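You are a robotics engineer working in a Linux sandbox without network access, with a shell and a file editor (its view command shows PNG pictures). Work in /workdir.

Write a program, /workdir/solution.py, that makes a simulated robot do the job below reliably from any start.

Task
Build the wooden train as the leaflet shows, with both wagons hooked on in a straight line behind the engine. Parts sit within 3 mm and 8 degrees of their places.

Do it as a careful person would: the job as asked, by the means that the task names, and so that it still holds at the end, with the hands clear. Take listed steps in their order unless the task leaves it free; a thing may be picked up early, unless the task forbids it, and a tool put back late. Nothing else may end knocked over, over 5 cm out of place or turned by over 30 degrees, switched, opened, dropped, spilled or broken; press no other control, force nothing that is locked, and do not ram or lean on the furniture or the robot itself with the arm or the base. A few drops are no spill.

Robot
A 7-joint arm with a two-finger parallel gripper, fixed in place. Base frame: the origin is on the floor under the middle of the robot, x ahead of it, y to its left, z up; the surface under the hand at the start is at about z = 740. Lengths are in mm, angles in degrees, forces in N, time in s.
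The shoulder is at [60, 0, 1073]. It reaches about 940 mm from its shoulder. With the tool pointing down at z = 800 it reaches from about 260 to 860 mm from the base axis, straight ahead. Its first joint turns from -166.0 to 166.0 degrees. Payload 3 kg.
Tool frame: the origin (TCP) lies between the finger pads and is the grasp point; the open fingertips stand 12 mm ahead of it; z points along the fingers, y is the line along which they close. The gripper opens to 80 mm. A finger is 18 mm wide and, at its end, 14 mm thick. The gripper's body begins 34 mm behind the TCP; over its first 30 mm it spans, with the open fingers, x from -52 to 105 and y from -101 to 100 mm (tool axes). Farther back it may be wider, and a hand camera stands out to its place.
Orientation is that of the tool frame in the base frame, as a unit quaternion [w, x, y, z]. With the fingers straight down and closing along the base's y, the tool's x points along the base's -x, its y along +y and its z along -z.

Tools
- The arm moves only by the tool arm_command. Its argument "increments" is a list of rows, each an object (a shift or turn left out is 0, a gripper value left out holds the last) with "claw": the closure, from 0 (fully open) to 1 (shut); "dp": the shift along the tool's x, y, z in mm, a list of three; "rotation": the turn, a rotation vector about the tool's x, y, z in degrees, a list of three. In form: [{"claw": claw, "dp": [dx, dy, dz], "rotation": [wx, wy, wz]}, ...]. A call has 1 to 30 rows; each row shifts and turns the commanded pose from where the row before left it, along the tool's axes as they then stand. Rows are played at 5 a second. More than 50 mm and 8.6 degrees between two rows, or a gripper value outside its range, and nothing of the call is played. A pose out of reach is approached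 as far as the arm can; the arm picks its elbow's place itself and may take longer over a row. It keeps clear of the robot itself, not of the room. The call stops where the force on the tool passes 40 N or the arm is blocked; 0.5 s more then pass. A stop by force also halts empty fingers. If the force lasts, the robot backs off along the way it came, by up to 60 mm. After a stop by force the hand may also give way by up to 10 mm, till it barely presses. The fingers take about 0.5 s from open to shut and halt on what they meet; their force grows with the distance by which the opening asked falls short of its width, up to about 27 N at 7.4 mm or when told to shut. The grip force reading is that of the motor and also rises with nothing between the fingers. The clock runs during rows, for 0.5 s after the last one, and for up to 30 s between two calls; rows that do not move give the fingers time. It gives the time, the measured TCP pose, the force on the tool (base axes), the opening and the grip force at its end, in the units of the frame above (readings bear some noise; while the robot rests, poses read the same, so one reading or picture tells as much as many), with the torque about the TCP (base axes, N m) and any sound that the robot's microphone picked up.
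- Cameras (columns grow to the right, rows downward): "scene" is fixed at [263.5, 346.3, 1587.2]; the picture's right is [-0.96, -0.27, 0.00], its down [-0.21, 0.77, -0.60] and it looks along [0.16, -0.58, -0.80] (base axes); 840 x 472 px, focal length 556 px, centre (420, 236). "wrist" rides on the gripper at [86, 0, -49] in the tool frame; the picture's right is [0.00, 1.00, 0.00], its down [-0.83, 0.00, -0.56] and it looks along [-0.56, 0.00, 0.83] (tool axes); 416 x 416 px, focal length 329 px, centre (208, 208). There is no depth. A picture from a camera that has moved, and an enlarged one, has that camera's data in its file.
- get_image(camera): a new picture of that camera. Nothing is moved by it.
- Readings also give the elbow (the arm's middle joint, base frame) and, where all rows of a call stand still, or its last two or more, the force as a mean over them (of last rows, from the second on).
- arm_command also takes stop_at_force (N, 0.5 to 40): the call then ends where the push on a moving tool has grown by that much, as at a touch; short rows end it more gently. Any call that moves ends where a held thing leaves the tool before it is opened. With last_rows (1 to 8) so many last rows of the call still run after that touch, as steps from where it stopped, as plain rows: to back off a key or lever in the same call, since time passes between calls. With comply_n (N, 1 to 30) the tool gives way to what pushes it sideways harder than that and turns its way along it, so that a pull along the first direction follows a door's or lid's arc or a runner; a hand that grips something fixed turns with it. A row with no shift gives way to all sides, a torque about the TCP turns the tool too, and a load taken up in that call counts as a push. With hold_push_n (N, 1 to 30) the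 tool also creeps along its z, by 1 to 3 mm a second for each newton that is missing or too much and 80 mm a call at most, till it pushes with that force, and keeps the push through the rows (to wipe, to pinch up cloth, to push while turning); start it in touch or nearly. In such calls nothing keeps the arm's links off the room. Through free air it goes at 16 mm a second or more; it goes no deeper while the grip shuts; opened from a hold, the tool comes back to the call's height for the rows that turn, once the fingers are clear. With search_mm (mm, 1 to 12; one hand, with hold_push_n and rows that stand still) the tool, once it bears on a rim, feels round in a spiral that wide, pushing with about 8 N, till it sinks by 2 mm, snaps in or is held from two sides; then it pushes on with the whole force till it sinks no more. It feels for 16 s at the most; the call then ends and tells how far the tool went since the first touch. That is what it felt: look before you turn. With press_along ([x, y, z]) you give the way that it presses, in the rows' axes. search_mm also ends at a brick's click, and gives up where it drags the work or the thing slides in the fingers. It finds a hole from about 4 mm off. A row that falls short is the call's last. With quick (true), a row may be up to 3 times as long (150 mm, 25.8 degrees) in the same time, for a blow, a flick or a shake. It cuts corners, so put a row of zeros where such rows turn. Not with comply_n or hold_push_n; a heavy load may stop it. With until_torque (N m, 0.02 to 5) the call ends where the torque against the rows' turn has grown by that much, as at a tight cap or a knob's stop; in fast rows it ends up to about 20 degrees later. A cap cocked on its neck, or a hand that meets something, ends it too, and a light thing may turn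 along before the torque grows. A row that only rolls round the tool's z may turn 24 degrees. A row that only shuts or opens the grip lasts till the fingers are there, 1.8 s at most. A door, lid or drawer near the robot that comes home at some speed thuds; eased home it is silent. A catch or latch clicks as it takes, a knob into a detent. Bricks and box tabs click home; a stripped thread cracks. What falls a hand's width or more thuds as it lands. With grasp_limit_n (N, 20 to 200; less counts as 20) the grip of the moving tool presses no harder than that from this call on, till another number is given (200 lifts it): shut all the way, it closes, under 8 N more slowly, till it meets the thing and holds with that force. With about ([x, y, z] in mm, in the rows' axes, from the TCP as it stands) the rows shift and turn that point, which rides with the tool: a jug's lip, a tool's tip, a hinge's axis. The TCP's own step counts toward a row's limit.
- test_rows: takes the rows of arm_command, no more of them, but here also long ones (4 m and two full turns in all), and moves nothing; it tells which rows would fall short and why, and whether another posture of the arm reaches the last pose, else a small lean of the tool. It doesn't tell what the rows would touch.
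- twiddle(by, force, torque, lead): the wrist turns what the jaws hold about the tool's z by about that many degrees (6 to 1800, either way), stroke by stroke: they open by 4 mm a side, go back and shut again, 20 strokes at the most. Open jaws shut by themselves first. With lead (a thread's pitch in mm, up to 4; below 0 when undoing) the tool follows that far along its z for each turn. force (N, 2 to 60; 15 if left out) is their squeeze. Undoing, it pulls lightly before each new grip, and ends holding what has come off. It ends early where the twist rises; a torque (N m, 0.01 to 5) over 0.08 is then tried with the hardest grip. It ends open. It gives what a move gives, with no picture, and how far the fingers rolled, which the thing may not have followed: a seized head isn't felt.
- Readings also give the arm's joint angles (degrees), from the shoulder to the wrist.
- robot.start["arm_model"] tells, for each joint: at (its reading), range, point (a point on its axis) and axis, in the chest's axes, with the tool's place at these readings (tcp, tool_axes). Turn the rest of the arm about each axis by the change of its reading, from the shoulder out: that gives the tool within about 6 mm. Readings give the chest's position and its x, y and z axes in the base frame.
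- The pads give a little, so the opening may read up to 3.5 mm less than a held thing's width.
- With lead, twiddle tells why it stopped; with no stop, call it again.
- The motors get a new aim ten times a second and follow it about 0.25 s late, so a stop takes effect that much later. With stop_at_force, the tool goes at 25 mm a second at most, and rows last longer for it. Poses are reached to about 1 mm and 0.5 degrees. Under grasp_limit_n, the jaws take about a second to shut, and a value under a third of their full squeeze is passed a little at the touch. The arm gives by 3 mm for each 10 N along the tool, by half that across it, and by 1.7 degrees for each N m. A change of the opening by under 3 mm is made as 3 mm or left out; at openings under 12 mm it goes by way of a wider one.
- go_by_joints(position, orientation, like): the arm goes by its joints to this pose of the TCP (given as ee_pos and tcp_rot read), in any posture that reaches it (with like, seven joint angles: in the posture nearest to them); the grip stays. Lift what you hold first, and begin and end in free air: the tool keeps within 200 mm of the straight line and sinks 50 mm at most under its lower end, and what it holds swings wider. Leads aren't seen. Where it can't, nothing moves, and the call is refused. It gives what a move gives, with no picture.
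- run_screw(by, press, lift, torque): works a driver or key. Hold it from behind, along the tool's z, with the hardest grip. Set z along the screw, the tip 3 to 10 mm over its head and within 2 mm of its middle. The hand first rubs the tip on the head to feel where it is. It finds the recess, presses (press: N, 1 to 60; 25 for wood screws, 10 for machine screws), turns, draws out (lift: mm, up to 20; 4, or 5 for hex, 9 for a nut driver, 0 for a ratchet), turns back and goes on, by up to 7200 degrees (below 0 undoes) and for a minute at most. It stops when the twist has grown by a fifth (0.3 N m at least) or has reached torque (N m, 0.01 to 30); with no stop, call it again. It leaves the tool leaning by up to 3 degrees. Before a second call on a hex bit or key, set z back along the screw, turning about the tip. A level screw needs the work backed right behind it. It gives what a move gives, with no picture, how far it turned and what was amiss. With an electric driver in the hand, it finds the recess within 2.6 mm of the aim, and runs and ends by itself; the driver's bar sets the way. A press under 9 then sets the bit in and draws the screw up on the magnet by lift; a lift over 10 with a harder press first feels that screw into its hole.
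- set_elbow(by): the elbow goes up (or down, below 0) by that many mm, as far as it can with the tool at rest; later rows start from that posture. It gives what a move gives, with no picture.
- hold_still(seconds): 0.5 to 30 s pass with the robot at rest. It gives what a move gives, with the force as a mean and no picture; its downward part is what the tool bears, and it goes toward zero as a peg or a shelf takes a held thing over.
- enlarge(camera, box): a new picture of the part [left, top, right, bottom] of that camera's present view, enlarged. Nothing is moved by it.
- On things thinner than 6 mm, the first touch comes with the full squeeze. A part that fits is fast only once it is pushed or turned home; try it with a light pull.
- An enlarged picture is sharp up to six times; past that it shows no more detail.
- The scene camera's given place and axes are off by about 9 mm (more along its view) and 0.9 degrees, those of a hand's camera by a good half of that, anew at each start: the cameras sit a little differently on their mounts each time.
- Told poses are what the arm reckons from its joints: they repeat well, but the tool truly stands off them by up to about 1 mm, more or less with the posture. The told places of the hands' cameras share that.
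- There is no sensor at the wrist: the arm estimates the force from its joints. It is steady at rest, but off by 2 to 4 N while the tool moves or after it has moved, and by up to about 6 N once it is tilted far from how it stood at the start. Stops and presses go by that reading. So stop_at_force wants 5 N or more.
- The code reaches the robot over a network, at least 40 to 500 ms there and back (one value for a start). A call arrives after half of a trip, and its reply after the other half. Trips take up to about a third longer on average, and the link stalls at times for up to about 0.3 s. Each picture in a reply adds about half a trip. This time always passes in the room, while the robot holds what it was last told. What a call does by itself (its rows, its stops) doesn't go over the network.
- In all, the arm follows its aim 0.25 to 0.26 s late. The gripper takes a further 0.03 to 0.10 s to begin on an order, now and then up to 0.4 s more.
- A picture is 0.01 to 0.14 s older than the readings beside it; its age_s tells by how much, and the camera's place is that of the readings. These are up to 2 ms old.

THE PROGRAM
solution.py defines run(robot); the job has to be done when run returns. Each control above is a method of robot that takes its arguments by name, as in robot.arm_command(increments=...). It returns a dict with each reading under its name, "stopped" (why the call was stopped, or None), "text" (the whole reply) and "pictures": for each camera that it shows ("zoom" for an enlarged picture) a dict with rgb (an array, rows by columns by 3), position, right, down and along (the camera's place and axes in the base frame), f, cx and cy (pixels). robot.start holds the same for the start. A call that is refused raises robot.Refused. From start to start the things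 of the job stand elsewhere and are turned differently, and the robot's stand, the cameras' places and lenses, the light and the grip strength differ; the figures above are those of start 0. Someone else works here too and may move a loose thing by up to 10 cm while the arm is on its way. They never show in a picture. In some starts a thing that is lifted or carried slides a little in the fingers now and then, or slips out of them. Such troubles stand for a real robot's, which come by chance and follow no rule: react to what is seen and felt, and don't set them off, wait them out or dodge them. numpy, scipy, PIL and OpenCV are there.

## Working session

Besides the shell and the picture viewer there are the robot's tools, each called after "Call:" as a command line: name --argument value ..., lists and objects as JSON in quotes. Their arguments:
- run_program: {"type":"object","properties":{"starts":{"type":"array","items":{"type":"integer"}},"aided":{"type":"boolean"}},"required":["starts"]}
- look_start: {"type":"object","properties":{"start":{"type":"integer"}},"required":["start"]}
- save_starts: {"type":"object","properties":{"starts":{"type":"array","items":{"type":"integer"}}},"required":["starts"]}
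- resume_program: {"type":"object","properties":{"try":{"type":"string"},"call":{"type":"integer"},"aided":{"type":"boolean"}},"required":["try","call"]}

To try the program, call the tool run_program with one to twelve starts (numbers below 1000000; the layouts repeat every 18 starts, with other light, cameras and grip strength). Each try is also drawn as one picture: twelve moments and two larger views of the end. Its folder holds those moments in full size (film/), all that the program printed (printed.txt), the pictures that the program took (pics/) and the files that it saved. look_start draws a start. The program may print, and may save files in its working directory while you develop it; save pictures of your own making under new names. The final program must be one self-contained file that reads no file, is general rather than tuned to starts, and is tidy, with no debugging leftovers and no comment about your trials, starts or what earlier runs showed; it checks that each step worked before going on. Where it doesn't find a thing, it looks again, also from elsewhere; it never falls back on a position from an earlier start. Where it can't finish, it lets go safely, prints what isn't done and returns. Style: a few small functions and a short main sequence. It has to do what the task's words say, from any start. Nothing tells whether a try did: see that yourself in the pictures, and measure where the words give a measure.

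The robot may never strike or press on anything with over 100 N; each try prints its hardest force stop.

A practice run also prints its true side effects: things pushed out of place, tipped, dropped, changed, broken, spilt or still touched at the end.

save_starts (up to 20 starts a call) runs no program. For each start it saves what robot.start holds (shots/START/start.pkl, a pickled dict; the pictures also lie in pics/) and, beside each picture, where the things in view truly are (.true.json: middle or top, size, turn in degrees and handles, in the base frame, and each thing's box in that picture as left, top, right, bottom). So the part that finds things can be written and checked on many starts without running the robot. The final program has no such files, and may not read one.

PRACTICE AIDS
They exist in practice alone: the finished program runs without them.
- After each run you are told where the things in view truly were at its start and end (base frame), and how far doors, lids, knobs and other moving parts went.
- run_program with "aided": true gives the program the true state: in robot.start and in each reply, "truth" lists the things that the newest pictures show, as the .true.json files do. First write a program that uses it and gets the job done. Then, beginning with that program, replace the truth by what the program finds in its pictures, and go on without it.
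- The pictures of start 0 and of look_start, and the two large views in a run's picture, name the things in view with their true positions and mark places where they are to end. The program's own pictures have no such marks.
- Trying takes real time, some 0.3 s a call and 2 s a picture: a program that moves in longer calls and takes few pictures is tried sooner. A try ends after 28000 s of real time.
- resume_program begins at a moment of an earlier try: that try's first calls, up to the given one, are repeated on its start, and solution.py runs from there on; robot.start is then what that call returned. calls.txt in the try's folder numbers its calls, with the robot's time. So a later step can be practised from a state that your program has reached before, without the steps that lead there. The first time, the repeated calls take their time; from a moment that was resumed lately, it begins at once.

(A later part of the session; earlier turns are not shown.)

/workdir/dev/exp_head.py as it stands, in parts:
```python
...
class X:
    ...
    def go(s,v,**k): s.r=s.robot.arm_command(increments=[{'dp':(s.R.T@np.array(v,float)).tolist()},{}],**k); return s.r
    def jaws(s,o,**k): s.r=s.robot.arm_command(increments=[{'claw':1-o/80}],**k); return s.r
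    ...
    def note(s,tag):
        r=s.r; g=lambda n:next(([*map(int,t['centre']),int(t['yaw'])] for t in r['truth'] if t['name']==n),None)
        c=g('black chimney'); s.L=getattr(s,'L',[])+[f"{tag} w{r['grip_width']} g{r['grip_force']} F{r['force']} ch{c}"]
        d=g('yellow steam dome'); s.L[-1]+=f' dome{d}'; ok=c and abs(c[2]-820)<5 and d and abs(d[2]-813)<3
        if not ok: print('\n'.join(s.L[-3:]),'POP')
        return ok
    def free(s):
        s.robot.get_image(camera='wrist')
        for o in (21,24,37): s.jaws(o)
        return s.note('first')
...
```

```bash
cd /workdir; cat dev/exp_head.py - > solution.py <<'E'
def run(robot):
    x=X(robot)
    if not x.free(): return
    rng=np.random.default_rng(3); o=[]
    for i in range(24):
        x.jaws(0); v=np.r_[rng.uniform(-1,1,2),0]; x.go(v); f=x.r['force'][2]; x.go((0,0,-2.5)); x.note(v.round(1)); o.append(round(x.r['force'][2]-f,1))
        x.jaws(37)
        if not x.note(f'{i}'): break
        x.go(-v+(0,0,2.5))
    print(i,o)
E
```

```text
(no output)
```

Call:
resume_program --try "runs/016_start9" --call 127 --aided true

```text
start 9: the program ran to its end; ended at 240 s after 14 calls; force stops 0; side effects: none; picture: runs/038_start9/film.png
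truly, at the start (base frame, mm): toy engine middle [665.0, -37.0, 787.0], turned -112.0 degrees; red boiler block middle [449.0, 18.0, 760.0], turned -151.0 degrees; black chimney middle [830.0, -59.0, 762.0], turned -171.0 degrees; yellow steam dome middle [610.0, 115.0, 757.0], turned -82.0 degrees; yellow cab block middle [790.0, -115.0, 762.0], turned -77.0 degrees; black cab roof middle [519.0, -88.0, 748.0], turned -85.0 degrees; goods wagon middle [685.0, -471.0, 788.0], turned -92.0 degrees; orange long block middle [478.0, -389.0, 751.0], turned -2.0 degrees; white round block middle [675.0, -193.0, 751.0], turned 177.0 degrees; teal long block middle [784.0, 23.0, 751.0], turned 150.0 degrees; yellow round block middle [515.0, -487.0, 751.0], turned 140.0 degrees; green plank middle [508.0, 123.0, 746.0], turned 19.0 degrees; milk wagon middle [601.0, -513.0, 767.0], turned -96.0 degrees; toy milk churn middle [774.0, -172.0, 763.0], turned -71.0 degrees; toy milk churn middle [442.0, -180.0, 763.0], turned -147.0 degrees; toy milk churn middle [425.0, -481.0, 763.0], turned 5.0 degrees
truly, at the end (base frame, mm): toy engine middle [665.0, -42.0, 787.0], turned -113.0 degrees; red boiler block middle [678.0, -11.0, 790.0], turned -114.0 degrees; black chimney middle [657.0, 49.0, 751.0], turned 122.0 degrees; yellow steam dome middle [670.0, -26.0, 813.0], turned -38.0 degrees; yellow cab block middle [656.0, -63.0, 792.0], turned -112.0 degrees; black cab roof middle [656.0, -63.0, 821.0], turned -112.0 degrees; goods wagon middle [685.0, -471.0, 788.0], turned -92.0 degrees; orange long block middle [478.0, -389.0, 751.0], turned -2.0 degrees; white round block middle [675.0, -193.0, 751.0], turned 177.0 degrees; teal long block middle [784.0, 23.0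, 751.0], turned 150.0 degrees; yellow round block middle [515.0, -487.0, 751.0], turned 140.0 degrees; green plank middle [508.0, 123.0, 746.0], turned 19.0 degrees; milk wagon middle [601.0, -513.0, 767.0], turned -96.0 degrees; toy milk churn middle [774.0, -172.0, 763.0], turned -71.0 degrees; toy milk churn middle [442.0, -180.0, 763.0], turned -147.0 degrees; toy milk churn middle [425.0, -481.0, 763.0], turned 5.0 degrees
0 w37.6 g0.2 F[-1.2, 3.6, 0.5] ch[684, 12, 818, -117] dome[671, -19, 813, -96]
[0.6 0.2 0. ] w23.4 g39.8 F[-3.6, 4.1, 6.3] ch[685, 11, 818, -118] dome[671, -19, 813, -96]
1 w37.6 g0.1 F[-1.5, 4.1, 0.5] ch[655, 61, 755, -23] dome[670, -26, 813, -38] POP
1 [6.0, 5.8]
```

```bash
cd /workdir; ls; wc -l src/*.py; cat dev/build.sh; ls runs | tail -5
```

```text
__pycache__
dev
pics
runs
shots
solution.py
src
start0
   26 src/00_head.py
  140 src/10_geometry.py
  147 src/20_parts.py
   21 src/25_steps.py
  220 src/30_vision.py
  168 src/35_find.py
  125 src/40_arm.py
  258 src/50_plan.py
  229 src/60_eyes.py
  117 src/70_job.py
 1451 total
#!/bin/sh
# dev/build.sh [final]
cd /workdir
if [ "$1" = final ]; then cat src/*.py > solution.py; else cat src/*.py dev/tail.py > solution.py; fi
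python3 -m py_compile solution.py
034_start9
035_start9
036_start9
037_start9
038_start9
```

```bash
cd /workdir; cat src/00_head.py src/10_geometry.py src/20_parts.py src/25_steps.py
```

```text
"""Builds the wooden train of the leaflet.

Every part is a small geometric model that is found by its colour and then fitted to the edges
in the wrist camera's pictures. Grasps are planned against those models, the part's seat in the
fingers and its place on the train are measured before each insertion, and each step is looked
at before the next begins. Lengths are in mm, angles in degrees, poses are 4x4 matrices.
"""
from collections import namedtuple
from functools import lru_cache
from itertools import product

import cv2
import numpy as np
from numpy.linalg import inv, norm
from scipy.optimize import least_squares
from scipy.spatial import ConvexHull, cKDTree
from scipy.spatial.transform import Rotation

TABLE = 740.0
SHOULDER = np.array([60.0, 0.0, 1073.0])


class Trouble(Exception):
    """A step that did not work out."""


# ---------------------------------------------------------------- poses

def pose(position=(0, 0, 0), turn=(0, 0, 0)):
    """A 4x4 pose from a position and a rotation vector in degrees."""
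    T = np.eye(4)
    T[:3, :3] = Rotation.from_rotvec(turn, degrees=True).as_matrix()
    T[:3, 3] = position
    return T


def shift(x=0.0, y=0.0, z=0.0):
    return pose((x, y, z))


def spin(x=0.0, y=0.0, z=0.0):
    return pose(turn=(x, y, z))


def apply(T, points):
    return np.asarray(points, float) @ T[:3, :3].T + T[:3, 3]


def twist(T):
    """Position and rotation vector of a pose, as six numbers."""
    return np.r_[T[:3, 3], Rotation.from_matrix(T[:3, :3]).as_rotvec(degrees=True)]


def heading(T):
    return np.degrees(np.arctan2(T[1, 0], T[0, 0]))


def levelled(T):
    """The nearest pose that stands upright on the table."""
    return pose((*T[:2, 3], TABLE), (0, 0, heading(T)))


def differ(a, b):
    """Distance and angle between two poses."""
    step = twist(inv(a) @ b)
    return norm(step[:3]), norm(step[3:])


def wrap(angle):
    return (angle + 180.0) % 360.0 - 180.0


def unit(v):
    return v / np.maximum(norm(v, axis=-1, keepdims=True), 1e-9)


# ---------------------------------------------------------------- shapes

def circle(radius, x=0.0, y=0.0, z=0.0, n=24):
    a = np.linspace(0, 2 * np.pi, n, endpoint=False)
    return np.c_[x + radius * np.cos(a), y + radius * np.sin(a), np.full(n, float(z))]


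def lathe(profile, x=0.0, y=0.0, n=24):
    """Corners of a turned solid whose profile is a list of (radius, height)."""
    return np.vstack([circle(r, x, y, z, n) for r, z in profile])


def box(xs, ys, zs, bevel=0.0):
    corners = np.array(list(product(xs, ys, zs)), float)
    inward = np.sign(corners.mean(0) - corners) * bevel
    return np.vstack([corners + inward * (1 - axis) for axis in np.eye(3)])


class Shape:
    """A union of coloured convex solids, with the rims of its holes."""

    def __init__(self, solids, rims=()):
        self.colours = [colour for colour, _ in solids]
        self.rims = list(rims)
        hulls = [ConvexHull(corners) for _, corners in solids]
        self.corners = [hull.points[hull.vertices] for hull in hulls]
        self.planes = [np.unique(hull.equations.round(5), axis=0).astype(np.float32)
                       for hull in hulls]
        edges = [self._edges(hull) for hull in hulls] + [self._rim(rim) for rim in self.rims]
        self.edge, self.tangent, self.left, self.right = (np.vstack(e) for e in zip(*edges))
        self.sharp = np.sum(self.left * self.right, 1) < 0.3
        self.sharp |= np.all(self.left == self.right, 1)
        self.skin = self._skin(hulls)
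        self.centre = (self.skin.min(0) + self.skin.max(0)) / 2
        self.radius = norm(self.skin - self.centre, axis=1).max()

    @staticmethod
    def _edges(hull):
        """Points along the hull's edges, their directions and the two faces' normals."""
        normals, spacing, rows = hull.equations[:, :3], max(1.5, hull.area ** 0.5 / 100), []
        for i, j in product(range(len(normals)), range(3)):
            k = hull.neighbors[i, j]
            if k > i and normals[i] @ normals[k] < 0.9999:
                a, b = hull.points[np.delete(hull.simplices[i], j)]
                n = int(norm(b - a) / spacing) + 1
                rows += [(a + (b - a) * (s + 0.5) / n, b - a, normals[i], normals[k])
                         for s in range(n)]
        points, along, left, right = np.array(rows).transpose(1, 0, 2)
        return points, unit(along), left, right

    @staticmethod
    def _rim(rim):
        points, facing = rim
        normals = np.tile([0.0, 0.0, facing], (len(points), 1))
        return points, unit(np.roll(points, -1, 0) - np.roll(points, 1, 0)), normals, normals

    @staticmethod
    def _skin(hulls):
        """An even scatter of points over the surface."""
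        points, spacing = [], max(3.0, max(hull.area for hull in hulls) ** 0.5 / 50)
        for hull in hulls:
            for corners in hull.points[hull.simplices]:
                n = int(norm(corners - np.roll(corners, 1, 0), axis=1).max() / spacing) + 1
                i, j = np.triu_indices(n + 1)
                points.append(np.c_[i, j - i, n - j] @ corners / n)
        points = np.vstack(points)
        _, first = np.unique((points / spacing).round(), axis=0, return_index=True)
        return points[first]

    def joined(self, bodies):
        """This shape with other (shape, pose) bodies fixed to it."""
        bodies = [(self, np.eye(4))] + bodies
        return Shape([(colour, apply(T, corners)) for shape, T in bodies
                      for colour, corners in zip(shape.colours, shape.corners)],
                     [(apply(T, rim), facing) for shape, T in bodies for rim, facing in shape.rims])

    def hides(self, points, eye, margin=0.3):
        """Which points (shape's frame) are hidden from the eye by this shape?"""
        hidden = np.zeros(len(points), bool)
        rays = (points - eye).astype(np.float32)
        for planes, corners in zip(self.planes, self.corners):
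            middle = corners.mean(0)
            aside = norm(np.cross(unit(rays), middle - eye), axis=1)
            near = np.flatnonzero(aside < norm(corners - middle, axis=1).max() + abs(margin))
            height = (planes[:, :3] @ eye + planes[:, 3] + margin).astype(np.float32)
            slope = rays[near] @ planes[:, :3].T
            t = -height / np.where(slope == 0, np.float32(1e-9), slope)
            enter = np.where(slope < 0, t, 0).max(1)
            hidden[near] |= enter < np.where(slope >= 0, t, 1).min(1).clip(max=1)
        return hidden


def peg(x, y, foot, top, radius=5.1):
    return 'wood', lathe([(radius, foot), (radius, top - 2.3), (radius - 1.8, top)], x, y, 16)


def chassis(colour, eye):
    """Solids and rims of a vehicle; x points to its rear, z = 0 is the table."""
    solids, rims = [], []
    for x, side in product((-37, 37), (-1, 1)):
        for paint, profile in (('black', [(16.7, 27.2), (16.7, 35.0)]),
                               ('wood', [(5.0, 34.0), (5.0, 35.8)])):
            u, v, w = lathe(profile).T
            solids.append((paint, np.c_[u + x, side * w, v + 16.8]))
    solids += [('wood', box((56, 86.7), (-9.9, 9.9), (12, 18.5), 0.6)), peg(77, 0, 18.5, 36.5, 3.9)]
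    if eye:
        solids.append(('wood', box((-87.8, -56), (-11, 11), (22, 29.2))))
        rims.append((circle(5.1, -77, 0, 29.2), 1))
    return solids + [(colour, box((-57.8, 57.8), (-26, 26), (12, 30), 2.2))], rims


def vehicle(colour, load, sockets=(), eye=True):
    solids, rims = chassis(colour, eye)
    return Shape(solids + load, rims + list(sockets))


def drilled(colour, corners, holes, top, radius=5.6):
    """One solid with upright through holes; top(y) is the height of its upper face."""
    rims = []
    for x, y in holes:
        upper = circle(radius, x, y)
        upper[:, 2] = top(upper[:, 1])
        rims += [(upper, 1), (circle(radius, x, y), -1)]
    return Shape([(colour, corners)], rims)


def block(colour, length, width, height, holes):
    corners = box((-length / 2, length / 2), (-width / 2, width / 2), (0, height))
    return drilled(colour, corners, holes, lambda y: height)


def extrude(ys, zs, length):
    return np.vstack([np.c_[np.full(len(ys), x), ys, zs] for x in (-length / 2, length / 2)])


def boiler():
    a = np.radians(np.linspace(-145, 145, 27))
    return drilled('red', extrude(22 * np.sin(a), 18 + 22 * np.cos(a), 69.6), [(-17, 0), (17, 0)],
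                   lambda y: 18 + np.sqrt(22 ** 2 - y ** 2), 5.4)


def roof():
    def top(y):
        return 14.9 - 4.9 * (y / 26.6) ** 2
    ys = np.linspace(-26.6, 26.6, 9)
    corners = extrude(np.r_[ys, -26.6, 26.6], np.r_[top(ys), 0, 0], 41.6)
    return drilled('black', corners, [(0, -12), (0, 12)], top, 5.7)


def ring(colour):
    corners = lathe([(15.6, 0), (17.1, 1.5), (17.1, 20.5), (15.6, 22)])
    return drilled(colour, corners, [(0, 0)], lambda y: 22, 5.5)


def turned(colour, *profiles, dowel=False):
    foot = [('wood', lathe([(3.8, 0), (5, 1.5), (5, 14)], n=16))] if dowel else []
    return Shape(foot + [(colour, lathe(profile)) for profile in profiles])


def leaflet():
    """The A3 sheet on its stand; x points from the middle of its foot to behind it."""
    return Shape([('white', apply(spin(y=-60), box((0, 297), (-210, 210), (-2, 1))))])


class Kind:
    """What is known of a sort of part.

    turn:  the least turn about its upright axis that leaves it the same (0 if it is round).
    grips: (point, azimuths of the hand, width, cost) for each way to hold it.
    """

    def __init__(self, colour, shape, turn, grips=()):
        self.colour, self.shape, self.turn, self.grips = colour, shape, turn, grips


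ACROSS, ALONG, AROUND = (0, 180), (90, 270), tuple(range(0, 360, 15))
TILTS = (0, 12, -12, 24, -24, 35, -35, 45, -45)


def grips(azimuths, width, heights, x=0.0, cost=0.0):
    """Grips at several heights, the first one preferred."""
    return [((x, 0, z), azimuths, width, cost + 2 * i) for i, z in enumerate(heights)]


def catalogue():
    two, three = [(-18.5, 0), (18.5, 0)], [(-37, 0), (0, 0), (37, 0)]
    long_grips = grips(ACROSS, 40, (16, 20, 25)) + grips(ALONG, 72, (16,), cost=25)
    ring_grips = grips(AROUND, 34, (16, 20, 25))
    engine = vehicle('green', [peg(-36.5, 0, 30, 50.3), peg(-2.5, 0, 30, 50.3),
                               peg(37, -12, 30, 83.2), peg(37, 12, 30, 83.2)], eye=False)
    goods = vehicle('blue', [peg(x, y, 30, 85) for x, y in three])
    milk = vehicle('red', [('red', box((-55.8, 55.8), (-22, 22), (30, 41.8)))],
                   [(circle(13.7, x, y, 41.8, 40), 1) for x, y in three])
    churn = turned('white', [(11.2, 0), (13.1, 1.9), (13.1, 29.8), (7.7, 39)],
                   [(7.7, 39), (7.7, 42.8)], [(10.4, 42.8), (10.4, 46.3), (9.4, 47.3)])
    chimney = turned('black', [(9, 14), (9, 34.2)],
                     [(9, 34.2), (11.9, 39), (11.9, 44.2), (10.9, 45.2)], dowel=True)
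    dome = turned('yellow', [(11.1, 14), (11.1, 24.8), (8.4, 31.2), (4, 34)], dowel=True)
    return {
        'engine': Kind('green', engine, 360, grips(ACROSS, 34, (58, 68), x=37)),
        'goods wagon': Kind('blue', goods, 360, grips(AROUND, 10, (60, 68, 76))),
        'milk wagon': Kind('red', milk, 360, grips(ACROSS, 52, (24, 29))),
        'plank': Kind('green', block('green', 110, 40, 12, three), 180, grips(ACROSS, 40, (14,))),
        'boiler': Kind('red', boiler(), 180,
                       grips(ACROSS, 44, (23, 26)) + grips(ALONG, 70, (26,), cost=25)),
        'orange block': Kind('orange', block('orange', 72, 40, 22, two), 180, long_grips),
        'teal block': Kind('teal', block('teal', 72, 40, 22, two), 180, long_grips),
        'spare plank': Kind('wood', block('wood', 100, 40, 16, [(-28, 0), (28, 0)]), 180),
        'cab': Kind('yellow', block('yellow', 35.6, 49.6, 44, [(0, -12), (0, 12)]), 180,
                    grips(ACROSS, 50, (28, 36)) + grips(ALONG, 36, (28, 36), cost=5)),
        'roof': Kind('black', roof(), 180,
                     grips(ALONG, 42, (14,)) + grips(ACROSS, 54, (14,), cost=3)),
        'white ring': Kind('white', ring('white'), 0, ring_grips),
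        'yellow ring': Kind('yellow', ring('yellow'), 0, ring_grips),
        'churn': Kind('white', churn, 0, grips(AROUND, 26, (27, 32))),
        'chimney': Kind('black', chimney, 0, grips(AROUND, 24, (37,))),
        'dome': Kind('yellow', dome, 0, grips(AROUND, 22, (26,))),
        'lamp': Kind('orange', turned('orange', [(9.5, 0), (9.5, 32.4), (7.9, 34)]), 0,
                     grips(AROUND, 19, (25, 30, 34))),
    }


def hand_boxes(opening):
    """The hand as boxes (low corner, high corner) in the tool frame; the fingers come first."""
    boxes = []
    for side in (-1, 1):
        boxes.append([(-9, 9), side * (opening / 2 + np.array([0, 14])), (-12, 12)])
        boxes.append([(-10.5, 10.5), side * (opening / 2 + np.array([6, 27])), (-34, -10)])
    boxes += [[(-22, 22), (-101, 101), (-58, -34)], [(-32, 32), (-104, 104), (-150, -58)],
              [(-53, -25), (-21, 21), (-90, -43)], [(70, 113), (-15, 15), (-80, -38)],
              [(25, 80), (-8, 8), (-105, -60)], [(-55, 55), (-55, 55), (-260, -105)]]
    return np.sort(np.array(boxes, float), axis=2).transpose(0, 2, 1)


@lru_cache(maxsize=None)
def fingers(opening):
    return Shape([('black', box(*corners.T)) for corners in hand_boxes(opening)[:4]])


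# The leaflet's steps: part, the vehicle that takes it, its seat there, and how far it slides on.
STEPS = (
    ('boiler', 'engine', (-19.5, 0, 30), 20.3),
    ('cab', 'engine', (37, 0, 30), 53.2),
    ('roof', 'engine', (37, 0, 74), 9.2),
    ('dome', 'engine', (-2.5, 0, 56), 14),
    ('chimney', 'engine', (-36.5, 0, 56), 14),
    ('goods wagon', 'engine', (154, 0, 0), 14.5),
    ('orange block', 'goods wagon', (-18.5, 0, 30), 55),
    ('white ring', 'goods wagon', (37, 0, 30), 55),
    ('yellow ring', 'goods wagon', (-37, 0, 52), 33),
    ('teal block', 'goods wagon', (18.5, 0, 52), 33),
    ('plank', 'goods wagon', (0, 0, 74), 11),
    ('milk wagon', 'goods wagon', (154, 0, 0), 14.5),
    ('churn', 'milk wagon', (-37, 0, 30), 12),
    ('churn', 'milk wagon', (0, 0, 30), 12),
    ('churn', 'milk wagon', (37, 0, 30), 12),
    ('lamp', 'milk wagon', (77, 0, 18.5), 18),
)
```

```bash
cd /workdir; cat src/30_vision.py src/35_find.py
```

```text
# ---------------------------------------------------------------- pictures

COLOURS = ('table', 'red', 'orange', 'wood', 'yellow', 'green', 'teal', 'blue', 'white', 'black')
UNKNOWN = 255


def ramp(x, zero, one):
    return np.clip((x - zero) / (one - zero), 0, 1)


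def tones(rgb):
    """Two logarithmic colour differences and the brightness of each pixel."""
    logs = np.log(cv2.GaussianBlur(np.asarray(rgb, np.float32), (0, 0), 1.0) + 8)
    r, g, b = cv2.split(logs)
    return cv2.merge([r - (g + b) / 2, 0.866 * (g - b), logs.max(2)])


def commonest_tint(pictures):
    """The colour that fills most of these pictures: that of the table."""
    tints = np.vstack([tones(p['rgb'])[::4, ::4, :2].reshape(-1, 2) for p in pictures])
    counts, xs, ys = np.histogram2d(*tints.T, bins=150, range=[(-1.5, 1.5)] * 2)
    i, j = np.unravel_index(cv2.GaussianBlur(counts, (0, 0), 2).argmax(), counts.shape)
    return np.array([xs[i], ys[j]]) + 0.01


def table_tone(tone, tint):
    """The table's tone all over a picture, carried on smoothly behind the things on it."""
    small = tone[4::8, 4::8]
    smooth = norm(small - cv2.blur(tone, (9, 9))[4::8, 4::8], axis=2) < 0.04

    def likeness(reference, *widths):
        return smooth * np.exp(-np.sum(((small - reference) / widths) ** 2, 2) / 2) + 1e-12

    mean = np.r_[tint, 0]
    for widths in ((0.03, 0.03, 99), (0.03, 0.03, 0.5), (0.03, 0.03, 0.3)):
        mean = np.average(small.reshape(-1, 3), 0, likeness(mean, *widths).ravel())
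    field, gate = mean, likeness(mean, 0.04, 0.04, 0.3) > 0.1
    for _ in range(2):
        weight = gate * likeness(field, 0.04, 0.04, 0.25)
        mixed = cv2.GaussianBlur(np.dstack([small * weight[..., None], weight]), (0, 0), 5)
        field = (mixed[..., :3] + 0.05 * mean) / (mixed[..., 3:] + 0.05)
    return cv2.resize(field.astype(np.float32), tone.shape[1::-1])


def colour_maps(rgb, tint):
    """For each of COLOURS, how well each pixel matches it (0 to 1)."""
    tone = tones(rgb)
    x, y, level = cv2.split(tone - table_tone(tone, tint))
    strength, hue = cv2.cartToPolar(x, y, angleInDegrees=True)
    bluish = -0.7 * (x + y)

    def band(low, high, least, soft=8):
        off = np.abs(wrap(hue - (low + high) / 2)) - (high - low) / 2
        return ramp(off, soft, 0) * ramp(strength, 0.6 * least, least)

    pale = ramp(strength, 0.55, 0.4)
    white = np.maximum(ramp(bluish, 0.04, 0.09) * ramp(level, -0.6, -0.35), ramp(level, 0.15, 0.3))
    dark = np.maximum(ramp(level, -0.6, -0.9), ramp(bluish, 0.03, 0.08) * ramp(level, -0.2, -0.45))
    maps = {'table': ramp(strength, 0.12, 0.06) * ramp(np.abs(level + 0.3), 0.7, 0.5),
            'red': band(-20, 10, 0.45), 'orange': band(16, 34, 0.45), 'wood': band(20, 50, 0.17),
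            'yellow': band(42, 70, 0.35, 6), 'green': band(135, 176, 0.25),
            'teal': band(182, 203, 0.4), 'blue': band(203, 235, 0.6),
            'white': white * pale * ramp(bluish, -0.08, -0.02), 'black': dark * pale}
    return np.stack([maps[colour] for colour in COLOURS]).astype(np.float32)


class View:
    """A picture with its camera; `cover` lists (shape, pose) of the hand's things in view."""

    def __init__(self, picture, correction=np.eye(4), cover=(), tint=None):
        axes = np.c_[picture['right'], picture['down'], picture['along']]
        self.told = pose(picture['position'], Rotation.from_matrix(axes).as_rotvec(degrees=True))
        self.pose = self.told @ correction
        self.f = picture['f']
        self.centre = np.array([picture['cx'], picture['cy']]) - 0.5
        self.image = cv2.GaussianBlur(np.asarray(picture['rgb'], np.float32), (0, 0), 0.7)
        self.size = np.array(self.image.shape[1::-1])
        self.cover = list(cover)
        self.colours = None if tint is None else colour_maps(picture['rgb'], tint)

    @property
    def eye(self):
        return self.pose[:3, 3]

    def project(self, points):
        local = (points - self.eye) @ self.pose[:3, :3]
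        return self.centre + self.f * local[..., :2] / np.maximum(local[..., 2:], 1e-3)

    def inside(self, pixels, margin=3):
        return np.all((pixels >= margin) & (pixels <= self.size - 1 - margin), axis=-1)

    def ground(self, pixels, z=TABLE):
        """Where the rays of these pixels meet the level plane at height z."""
        flat = (np.asarray(pixels, float) - self.centre) / self.f
        rays = np.concatenate([flat, np.ones_like(flat[..., :1])], -1) @ self.pose[:3, :3].T
        return self.eye + rays * (z - self.eye[2]) / np.minimum(rays[..., 2:], -1e-3)

    def scale(self, point):
        """Pixels to the millimetre at a point."""
        return self.f / max((point - self.eye) @ self.pose[:3, 2], 1.0)

    def outline(self, corners):
        """The polygon that a convex solid covers in the picture."""
        depth = (corners - self.eye) @ self.pose[:3, 2] - 20
        if depth.min() < 0:
            ahead, behind = np.meshgrid(np.flatnonzero(depth > 0), np.flatnonzero(depth <= 0))
            a, b = corners[ahead.ravel()], corners[behind.ravel()]
            share = (depth[ahead] / (depth[ahead] - depth[behind])).reshape(-1, 1)
            corners = np.vstack([corners[depth > 0], a + (b - a) * share])
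        if len(corners) < 3:
            return None
        return cv2.convexHull(self.project(corners).astype(np.float32))[:, 0]

    def paint(self, bodies, size=None, origin=(0, 0), zoom=1.0):
        """A picture of colour numbers (0 where nothing is) of (shape, pose) bodies."""
        canvas = np.zeros(tuple(self.size[::-1] if size is None else size), np.uint8)
        for shape, T in bodies:
            patches = [(COLOURS.index(c), v) for c, v in zip(shape.colours, shape.corners)]
            patches += [(UNKNOWN, rim) for rim, facing in shape.rims
                        if facing * T[:3, 2] @ (self.eye - apply(T, rim[0])) > 0]
            for number, corners in patches:
                polygon = self.outline(apply(T, corners))
                if polygon is not None:
                    polygon = ((polygon - origin + 0.5) * zoom - 0.5) * 8
                    cv2.fillConvexPoly(canvas, polygon.round().astype(np.int32), number, shift=3)
        return canvas

    def steps(self, pixels, normals, reach):
        """Offset and strength of the best colour step along each normal, within reach."""
        s = np.arange(-np.ceil(reach) - 1, np.ceil(reach) + 1.1, 0.5)
        line = pixels[:, None] + normals[:, None] * s[:, None]
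        aside = normals[:, None, ::-1] * (1, -1)
        profile = sum(cv2.remap(self.image, (line + k * aside).astype(np.float32), None,
                                cv2.INTER_LINEAR, borderMode=cv2.BORDER_REPLICATE)
                      for k in (-1, 0, 1)) / 3
        change = profile[:, 2:] - profile[:, :-2]
        grey = change.mean(2)
        step = np.sqrt(grey ** 2 + 3 * np.sum((change - grey[..., None]) ** 2, 2))
        step /= profile[:, 1:-1].mean(2) + 50
        before, at, after, s = step[:, :-2], step[:, 1:-1], step[:, 2:], s[2:-2]
        merit = (at >= before) * (at >= after) * np.minimum(at, 0.2) * np.exp(-(s / reach) ** 2)
        best = np.arange(len(pixels)), merit.argmax(1)
        bend = np.minimum(before[best] - 2 * at[best] + after[best], -1e-6)
        offset = s[best[1]] + 0.25 * np.clip((before[best] - after[best]) / bend, -1, 1)
        return offset, ramp(at[best], 0.02, 0.07) * (merit[best] > 0)


# ---------------------------------------------------------------- fitting models to edges

def visible_edges(shape, T, view, blockers):
    """Numbers of the shape's edge points that show in the view, and their share of all."""
    eye = apply(inv(T), view.eye)
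    sight = unit(eye - shape.edge)
    left, right = np.sum(sight * shape.left, 1), np.sum(sight * shape.right, 1)
    chosen = np.flatnonzero((left * right < 0) | (shape.sharp & (left > 0.1) & (right > 0.1)))
    chosen = chosen[~shape.hides(shape.edge[chosen], eye)]
    count = max(len(chosen), 1)
    chosen = chosen[view.inside(view.project(apply(T, shape.edge[chosen])))]
    for margin, bodies in ((-1.0, view.cover), (0.3, blockers)):
        for other, where in bodies:
            local = inv(where)
            points, eye = apply(local @ T, shape.edge[chosen]), apply(local, view.eye)
            aside = norm(np.cross(unit(points - eye), other.centre - eye), axis=1)
            if np.any(aside < other.radius):
                chosen = chosen[~other.hides(points, eye, margin)]
    return chosen, len(chosen) / count


def match_edges(shape, T, view, chosen, reach):
    """For edge points: their places, offsets to the picture's edges (px), weights, and how
    the offsets change per mm of the points' movement."""
    points = apply(T, shape.edge[chosen])
    pixels = view.project(points)
    along = unit(view.project(points + 0.1 * shape.tangent[chosen] @ T[:3, :3].T) - pixels)
    normals = along[:, ::-1] * (-1, 1)
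    offset, strength = view.steps(pixels, normals, reach)
    slope = np.stack([np.sum((view.project(points + 0.01 * axis) - pixels) * normals, 1) * 100
                      for axis in np.eye(3)], 1)
    return points, offset, strength, slope


def motion_rows(points, slope, frame):
    """How the offsets change with a shift and turn about the axes of a frame."""
    local = slope @ frame[:3, :3]
    return np.c_[local, np.radians(np.cross(apply(inv(frame), points), local))]


def fit(shape, T, views, blockers, spread, axes=np.eye(4), reaches=(4, 2.5, 1.5, 1, 0.7)):
    """Move a pose to where the shape's edges meet those of the pictures.

    spread is how far it may be off along and about the given axes. Returns the pose, the share
    of its visible edges that were found in the last view, and the share of edges that is visible.
    """
    frame = axes.copy()
    frame[:3, 3] = apply(T, shape.centre)
    prior, change, start = np.diag(1 / np.square(spread)), np.zeros(6), inv(frame) @ T
    seen_at, support, share = None, 0.0, 0.0
    for reach in reaches:
        if seen_at is None or norm(change - seen_at) > 1.5:
            seen_at = change.copy()
            sights = [(view, *visible_edges(shape, T, view, blockers)) for view in views]
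            sights = [sight for sight in sights if len(sight[1]) >= 12]
            if not sights:
                return T, 0.0, 0.0
            share = max(sight[2] for sight in sights)
        normal, right = prior.copy(), -prior @ change
        moved = frame @ pose(change[:3], change[3:])
        for view, chosen, _ in sights:
            pixels = max(2.0, reach * view.scale(frame[:3, 3]))
            points, offset, strength, slope = match_edges(shape, T, view, chosen, pixels)
            rows = motion_rows(points, slope, moved)
            weight = strength / (1 + (2.5 * offset / pixels) ** 2) ** 2
            normal += rows.T @ (rows * weight[:, None])
            right += rows.T @ (weight * offset)
            support = np.mean((strength > 0.3) & (np.abs(offset) < 0.6 * pixels))
        change = change + np.linalg.solve(normal, right)
        T = frame @ pose(change[:3], change[3:]) @ start
    return T, support, share


# ---------------------------------------------------------------- finding things by colour

def open_pixels(view, blockers):
    """Where neither the hand nor one of the blockers is in the picture."""
    hidden = cv2.dilate(view.paint(view.cover), np.ones((7, 7))) | view.paint(blockers)
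    return cv2.dilate(hidden, np.ones((3, 3))) == 0


def window(view, shape, T, spare):
    """Corner and size of a square of the picture round a thing, with `spare` mm to each side."""
    middle = apply(T, shape.centre)
    half = int(min(1.2 * (shape.radius + spare) * view.scale(middle), view.size.max())) + 4
    return view.project(middle).round().astype(int) - half, 2 * half


def crop(image, corner, size):
    """A square of an image, zero where it lies outside."""
    return cv2.warpAffine(image.astype(np.float32), np.float32(np.c_[np.eye(2), -corner]), (size, size))


def overlap(colour, shape, T, view, free):
    """How well a thing's outline and colours match the picture, and how much of it shows."""
    corner, size = window(view, shape, T, 5)
    if np.any(corner > view.size) or np.any(corner + size < 0):
        return 0.0, 0.0
    painted, free = view.paint([(shape, T)], (size, size), corner), crop(free, corner, size) > 0
    own = crop(view.colours[COLOURS.index(colour)], corner, size)
    depth = cv2.distanceTransform(np.uint8(painted == 0), cv2.DIST_L2, 3)
    halo = (depth > 2) & (depth < 3 + 0.3 * np.count_nonzero(painted) ** 0.5) & free
    hits, area = 0.0, 0
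    for number in np.setdiff1d(painted, (0, UNKNOWN)):
        patch = (painted == number) & free
        hits += crop(view.colours[number], corner, size)[patch].sum()
        area += patch.sum()
    shows = np.count_nonzero(painted[free]) / max(np.count_nonzero(painted), 1)
    return hits / max(area + own[halo].sum(), 1), shows


def guesses(thing, rest, view, free):
    """Rough poses of a thing on the blobs of its colour; `rest` is the way it lies."""
    own = view.colours[COLOURS.index(thing.kind.colour)] * free
    solid = cv2.morphologyEx(np.uint8(own > 0.5), cv2.MORPH_OPEN, np.ones((4, 4)))
    _, _, stats, middles = cv2.connectedComponentsWithStats(solid)
    centre, number = apply(rest, thing.shape.centre), COLOURS.index(thing.kind.colour)
    turn = thing.kind.turn if rest[2, 2] > 0.9 else 360
    for area, middle in zip(stats[1:, cv2.CC_STAT_AREA], middles[1:]):
        foot = view.ground(middle, TABLE + centre[2]) - (0, 0, centre[2])
        poses = [pose(foot, (0, 0, yaw)) @ shift(*-centre[:2]) @ rest
                 for yaw in range(0, max(turn, 1), 4 if thing.shape.radius > 50 else 10)]
        corner, size = window(view, thing.shape, poses[0], 0)
        expected = np.sum(view.paint([(thing.shape, poses[0])], (size, size), corner) == number)
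        if not 0.2 * expected < area < 4 * expected or polar(foot)[1] > 1100:
            continue
        slack, zoom, found = size // 4, min(1, 120 / size), []
        numbers = [COLOURS.index(colour) for colour in set(thing.shape.colours)]
        maps = [crop((2 * view.colours[n] - 1) * free, corner - slack, size + 2 * slack) for n in numbers]
        patch = cv2.resize(np.dstack(maps), None, fx=zoom, fy=zoom, interpolation=cv2.INTER_AREA)
        for T in poses:
            painted = view.paint([(thing.shape, T)], (round(size * zoom),) * 2, corner, zoom)
            template = np.float32(painted[..., None] == numbers)
            _, merit, _, at = cv2.minMaxLoc(cv2.matchTemplate(patch, template, cv2.TM_CCORR))
            there = view.ground(middle + np.array(at) / zoom - slack, TABLE + centre[2]) - foot
            found.append((merit / zoom ** 2, shift(*there[:2]) @ T))
        best = int(np.argmax([merit for merit, _ in found]))
        for i in (best, best - len(found) // 2) if turn == 360 else (best,):
            if found[i][0] > 0.25 * expected:
                yield found[i][1]


def likeness(colour, shape, T, views, frees, blockers):
    """How well edges and colours agree with a pose (0 to 1), and how many views' worth show it."""
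    total, shown = 0.0, 1e-6
    for view, free in zip(views, frees):
        if overlap(colour, shape, T, view, free)[1] > 0.3:
            near, support, _ = fit(shape, T, [view], blockers, flat(2, 1), reaches=(4, 2.5, 1.2))
            match, shows = overlap(colour, shape, near, view, free)
            total, shown = total + shows ** 2 * (match + support) / 2, shown + shows ** 2
    return total / shown, shown


def flat(slide, turn):
    """The spread of a thing that rests on the table."""
    return slide, slide, 0.01, 0.01, 0.01, turn


def find(thing, views, blockers, rests=(np.eye(4),)):
    """Poses at which a thing shows in the views, with their likeness, the best first."""
    frees, found = [open_pixels(view, blockers) for view in views], []
    for rest, (view, free) in product(rests, zip(views, frees)):
        for T in guesses(thing, rest, view, free):
            if any(score > 0.75 and norm(twist(inv(T) @ other)) < 20 for score, other in found):
                continue
            T, support, _ = fit(thing.shape, T, [view], blockers, flat(5, 6), reaches=(7, 5, 4, 3, 2))
            if support > 0.5 and overlap(thing.kind.colour, thing.shape, T, view, free)[0] > 0.4:
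                score, shown = likeness(thing.kind.colour, thing.shape, T, views, frees, blockers)
                found.append((score * min(1, 0.5 + shown), T))
    return sorted(found, key=lambda entry: -entry[0])


def find_leaflet(shape, views):
    """The pose at which the sheet's foot and sides best part white from other colours."""
    inner = [(15, y) for y in np.linspace(-190, 190, 11)]
    outer = [(-15, y) for _, y in inner]
    for side, up in product((-1, 1), (30, 70, 110, 150, 190)):
        inner, outer = inner + [(up, side * 197)], outer + [(up, side * 225)]
    probes = apply(spin(y=-60), np.c_[inner + outer, np.zeros(2 * len(inner))]).clip(min=(-99, -999, 0))
    whites = [np.where(open_pixels(view, []), cv2.blur(view.colours[COLOURS.index('white')], (9, 9)), np.nan)
              for view in views]
    middle = np.median([polar(view.eye)[0] for view in views])
    grid = np.array(list(product(np.arange(-50, 51, 2.5) + middle, range(450, 950, 20), range(-60, 61, 5))))
    for _ in range(2):
        places = SHOULDER[0] + grid[:, 1] * np.exp(1j * np.radians(grid[:, 0]))
        turned = places[:, None] + np.exp(1j * np.radians(grid[:, :1] + grid[:, 2:])) * (probes[:, :2] @ (1, 1j))
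        points = np.dstack([turned.real, turned.imag, np.broadcast_to(TABLE + probes[:, 2], turned.shape)])
        merit = 0
        for view, white in zip(views, whites):
            pixels = view.project(points).astype(np.float32)
            seen = cv2.remap(white.astype(np.float32), pixels, None, cv2.INTER_NEAREST, borderValue=np.nan)
            merit += np.nansum(seen[:, :len(inner)] - seen[:, len(inner):] - 0.3, 1)
        best = merit.argmax()
        T = pose((places[best].real, places[best].imag, TABLE), (0, 0, grid[best, 0] + grid[best, 2]))
        grid = grid[best] + np.array(list(product(np.linspace(-1, 1, 9), repeat=3))) * (2.5, 20, 5)
    return fit(shape, T, views, [], flat(10, 3), reaches=(12, 8, 5, 4))[:2]


# ---------------------------------------------------------------- the camera's place on the hand

def reconcile(shape, poses, views):
    """The correction of the told camera pose under which a thing's poses in several views agree.

    Returns the common pose, the correction, and the greatest disagreement left, in pixels.
    """
    marks = shape.skin[::50]
    seen = [view.project(apply(T, marks)) for T, view in zip(poses, views)]

    def unpack(x):
        return levelled(poses[0]) @ pose((*x[:2], 0), (0, 0, x[2])), pose(x[3:6], x[6:])

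    def misses(x):
        T, correction = unpack(x)
        for view in views:
            view.pose = view.told @ correction
        return np.ravel([view.project(apply(T, marks)) - at for view, at in zip(views, seen)])

    result = least_squares(lambda x: np.r_[misses(x), x[3:] * (1, 1, 1, 5, 5, 5)], np.zeros(9),
                           loss='soft_l1')
    return (*unpack(result.x), np.sqrt(np.mean(misses(result.x).reshape(len(views), -1) ** 2, 1)).max())


def calibrate(shape, T, correction, views, blockers):
    """Fit a thing's pose on the table and the camera's correction to the edges in all views."""
    for reach in (5, 4, 3, 2, 1.5, 1, 0.7, 0.7):
        normal, right = np.diag(1 / np.square(flat(5, 5) + (5, 5, 5, 1, 1, 1))), np.zeros(12)
        for view in views:
            chosen, _ = visible_edges(shape, T, view, blockers)
            pixels = max(2.0, reach * view.scale(T[:3, 3]))
            points, offset, strength, slope = match_edges(shape, T, view, chosen, pixels)
            rows = np.c_[motion_rows(points, slope, T), -motion_rows(points, slope, view.pose)]
            weight = strength / (1 + (2.5 * offset / pixels) ** 2) ** 2
            normal += rows.T @ (rows * weight[:, None])
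            right += rows.T @ (weight * offset)
        change = np.linalg.solve(normal, right)
        T, correction = T @ pose(change[:3], change[3:6]), correction @ pose(change[6:9], change[9:])
        for view in views:
            view.pose = view.told @ correction
    return T, correction
```

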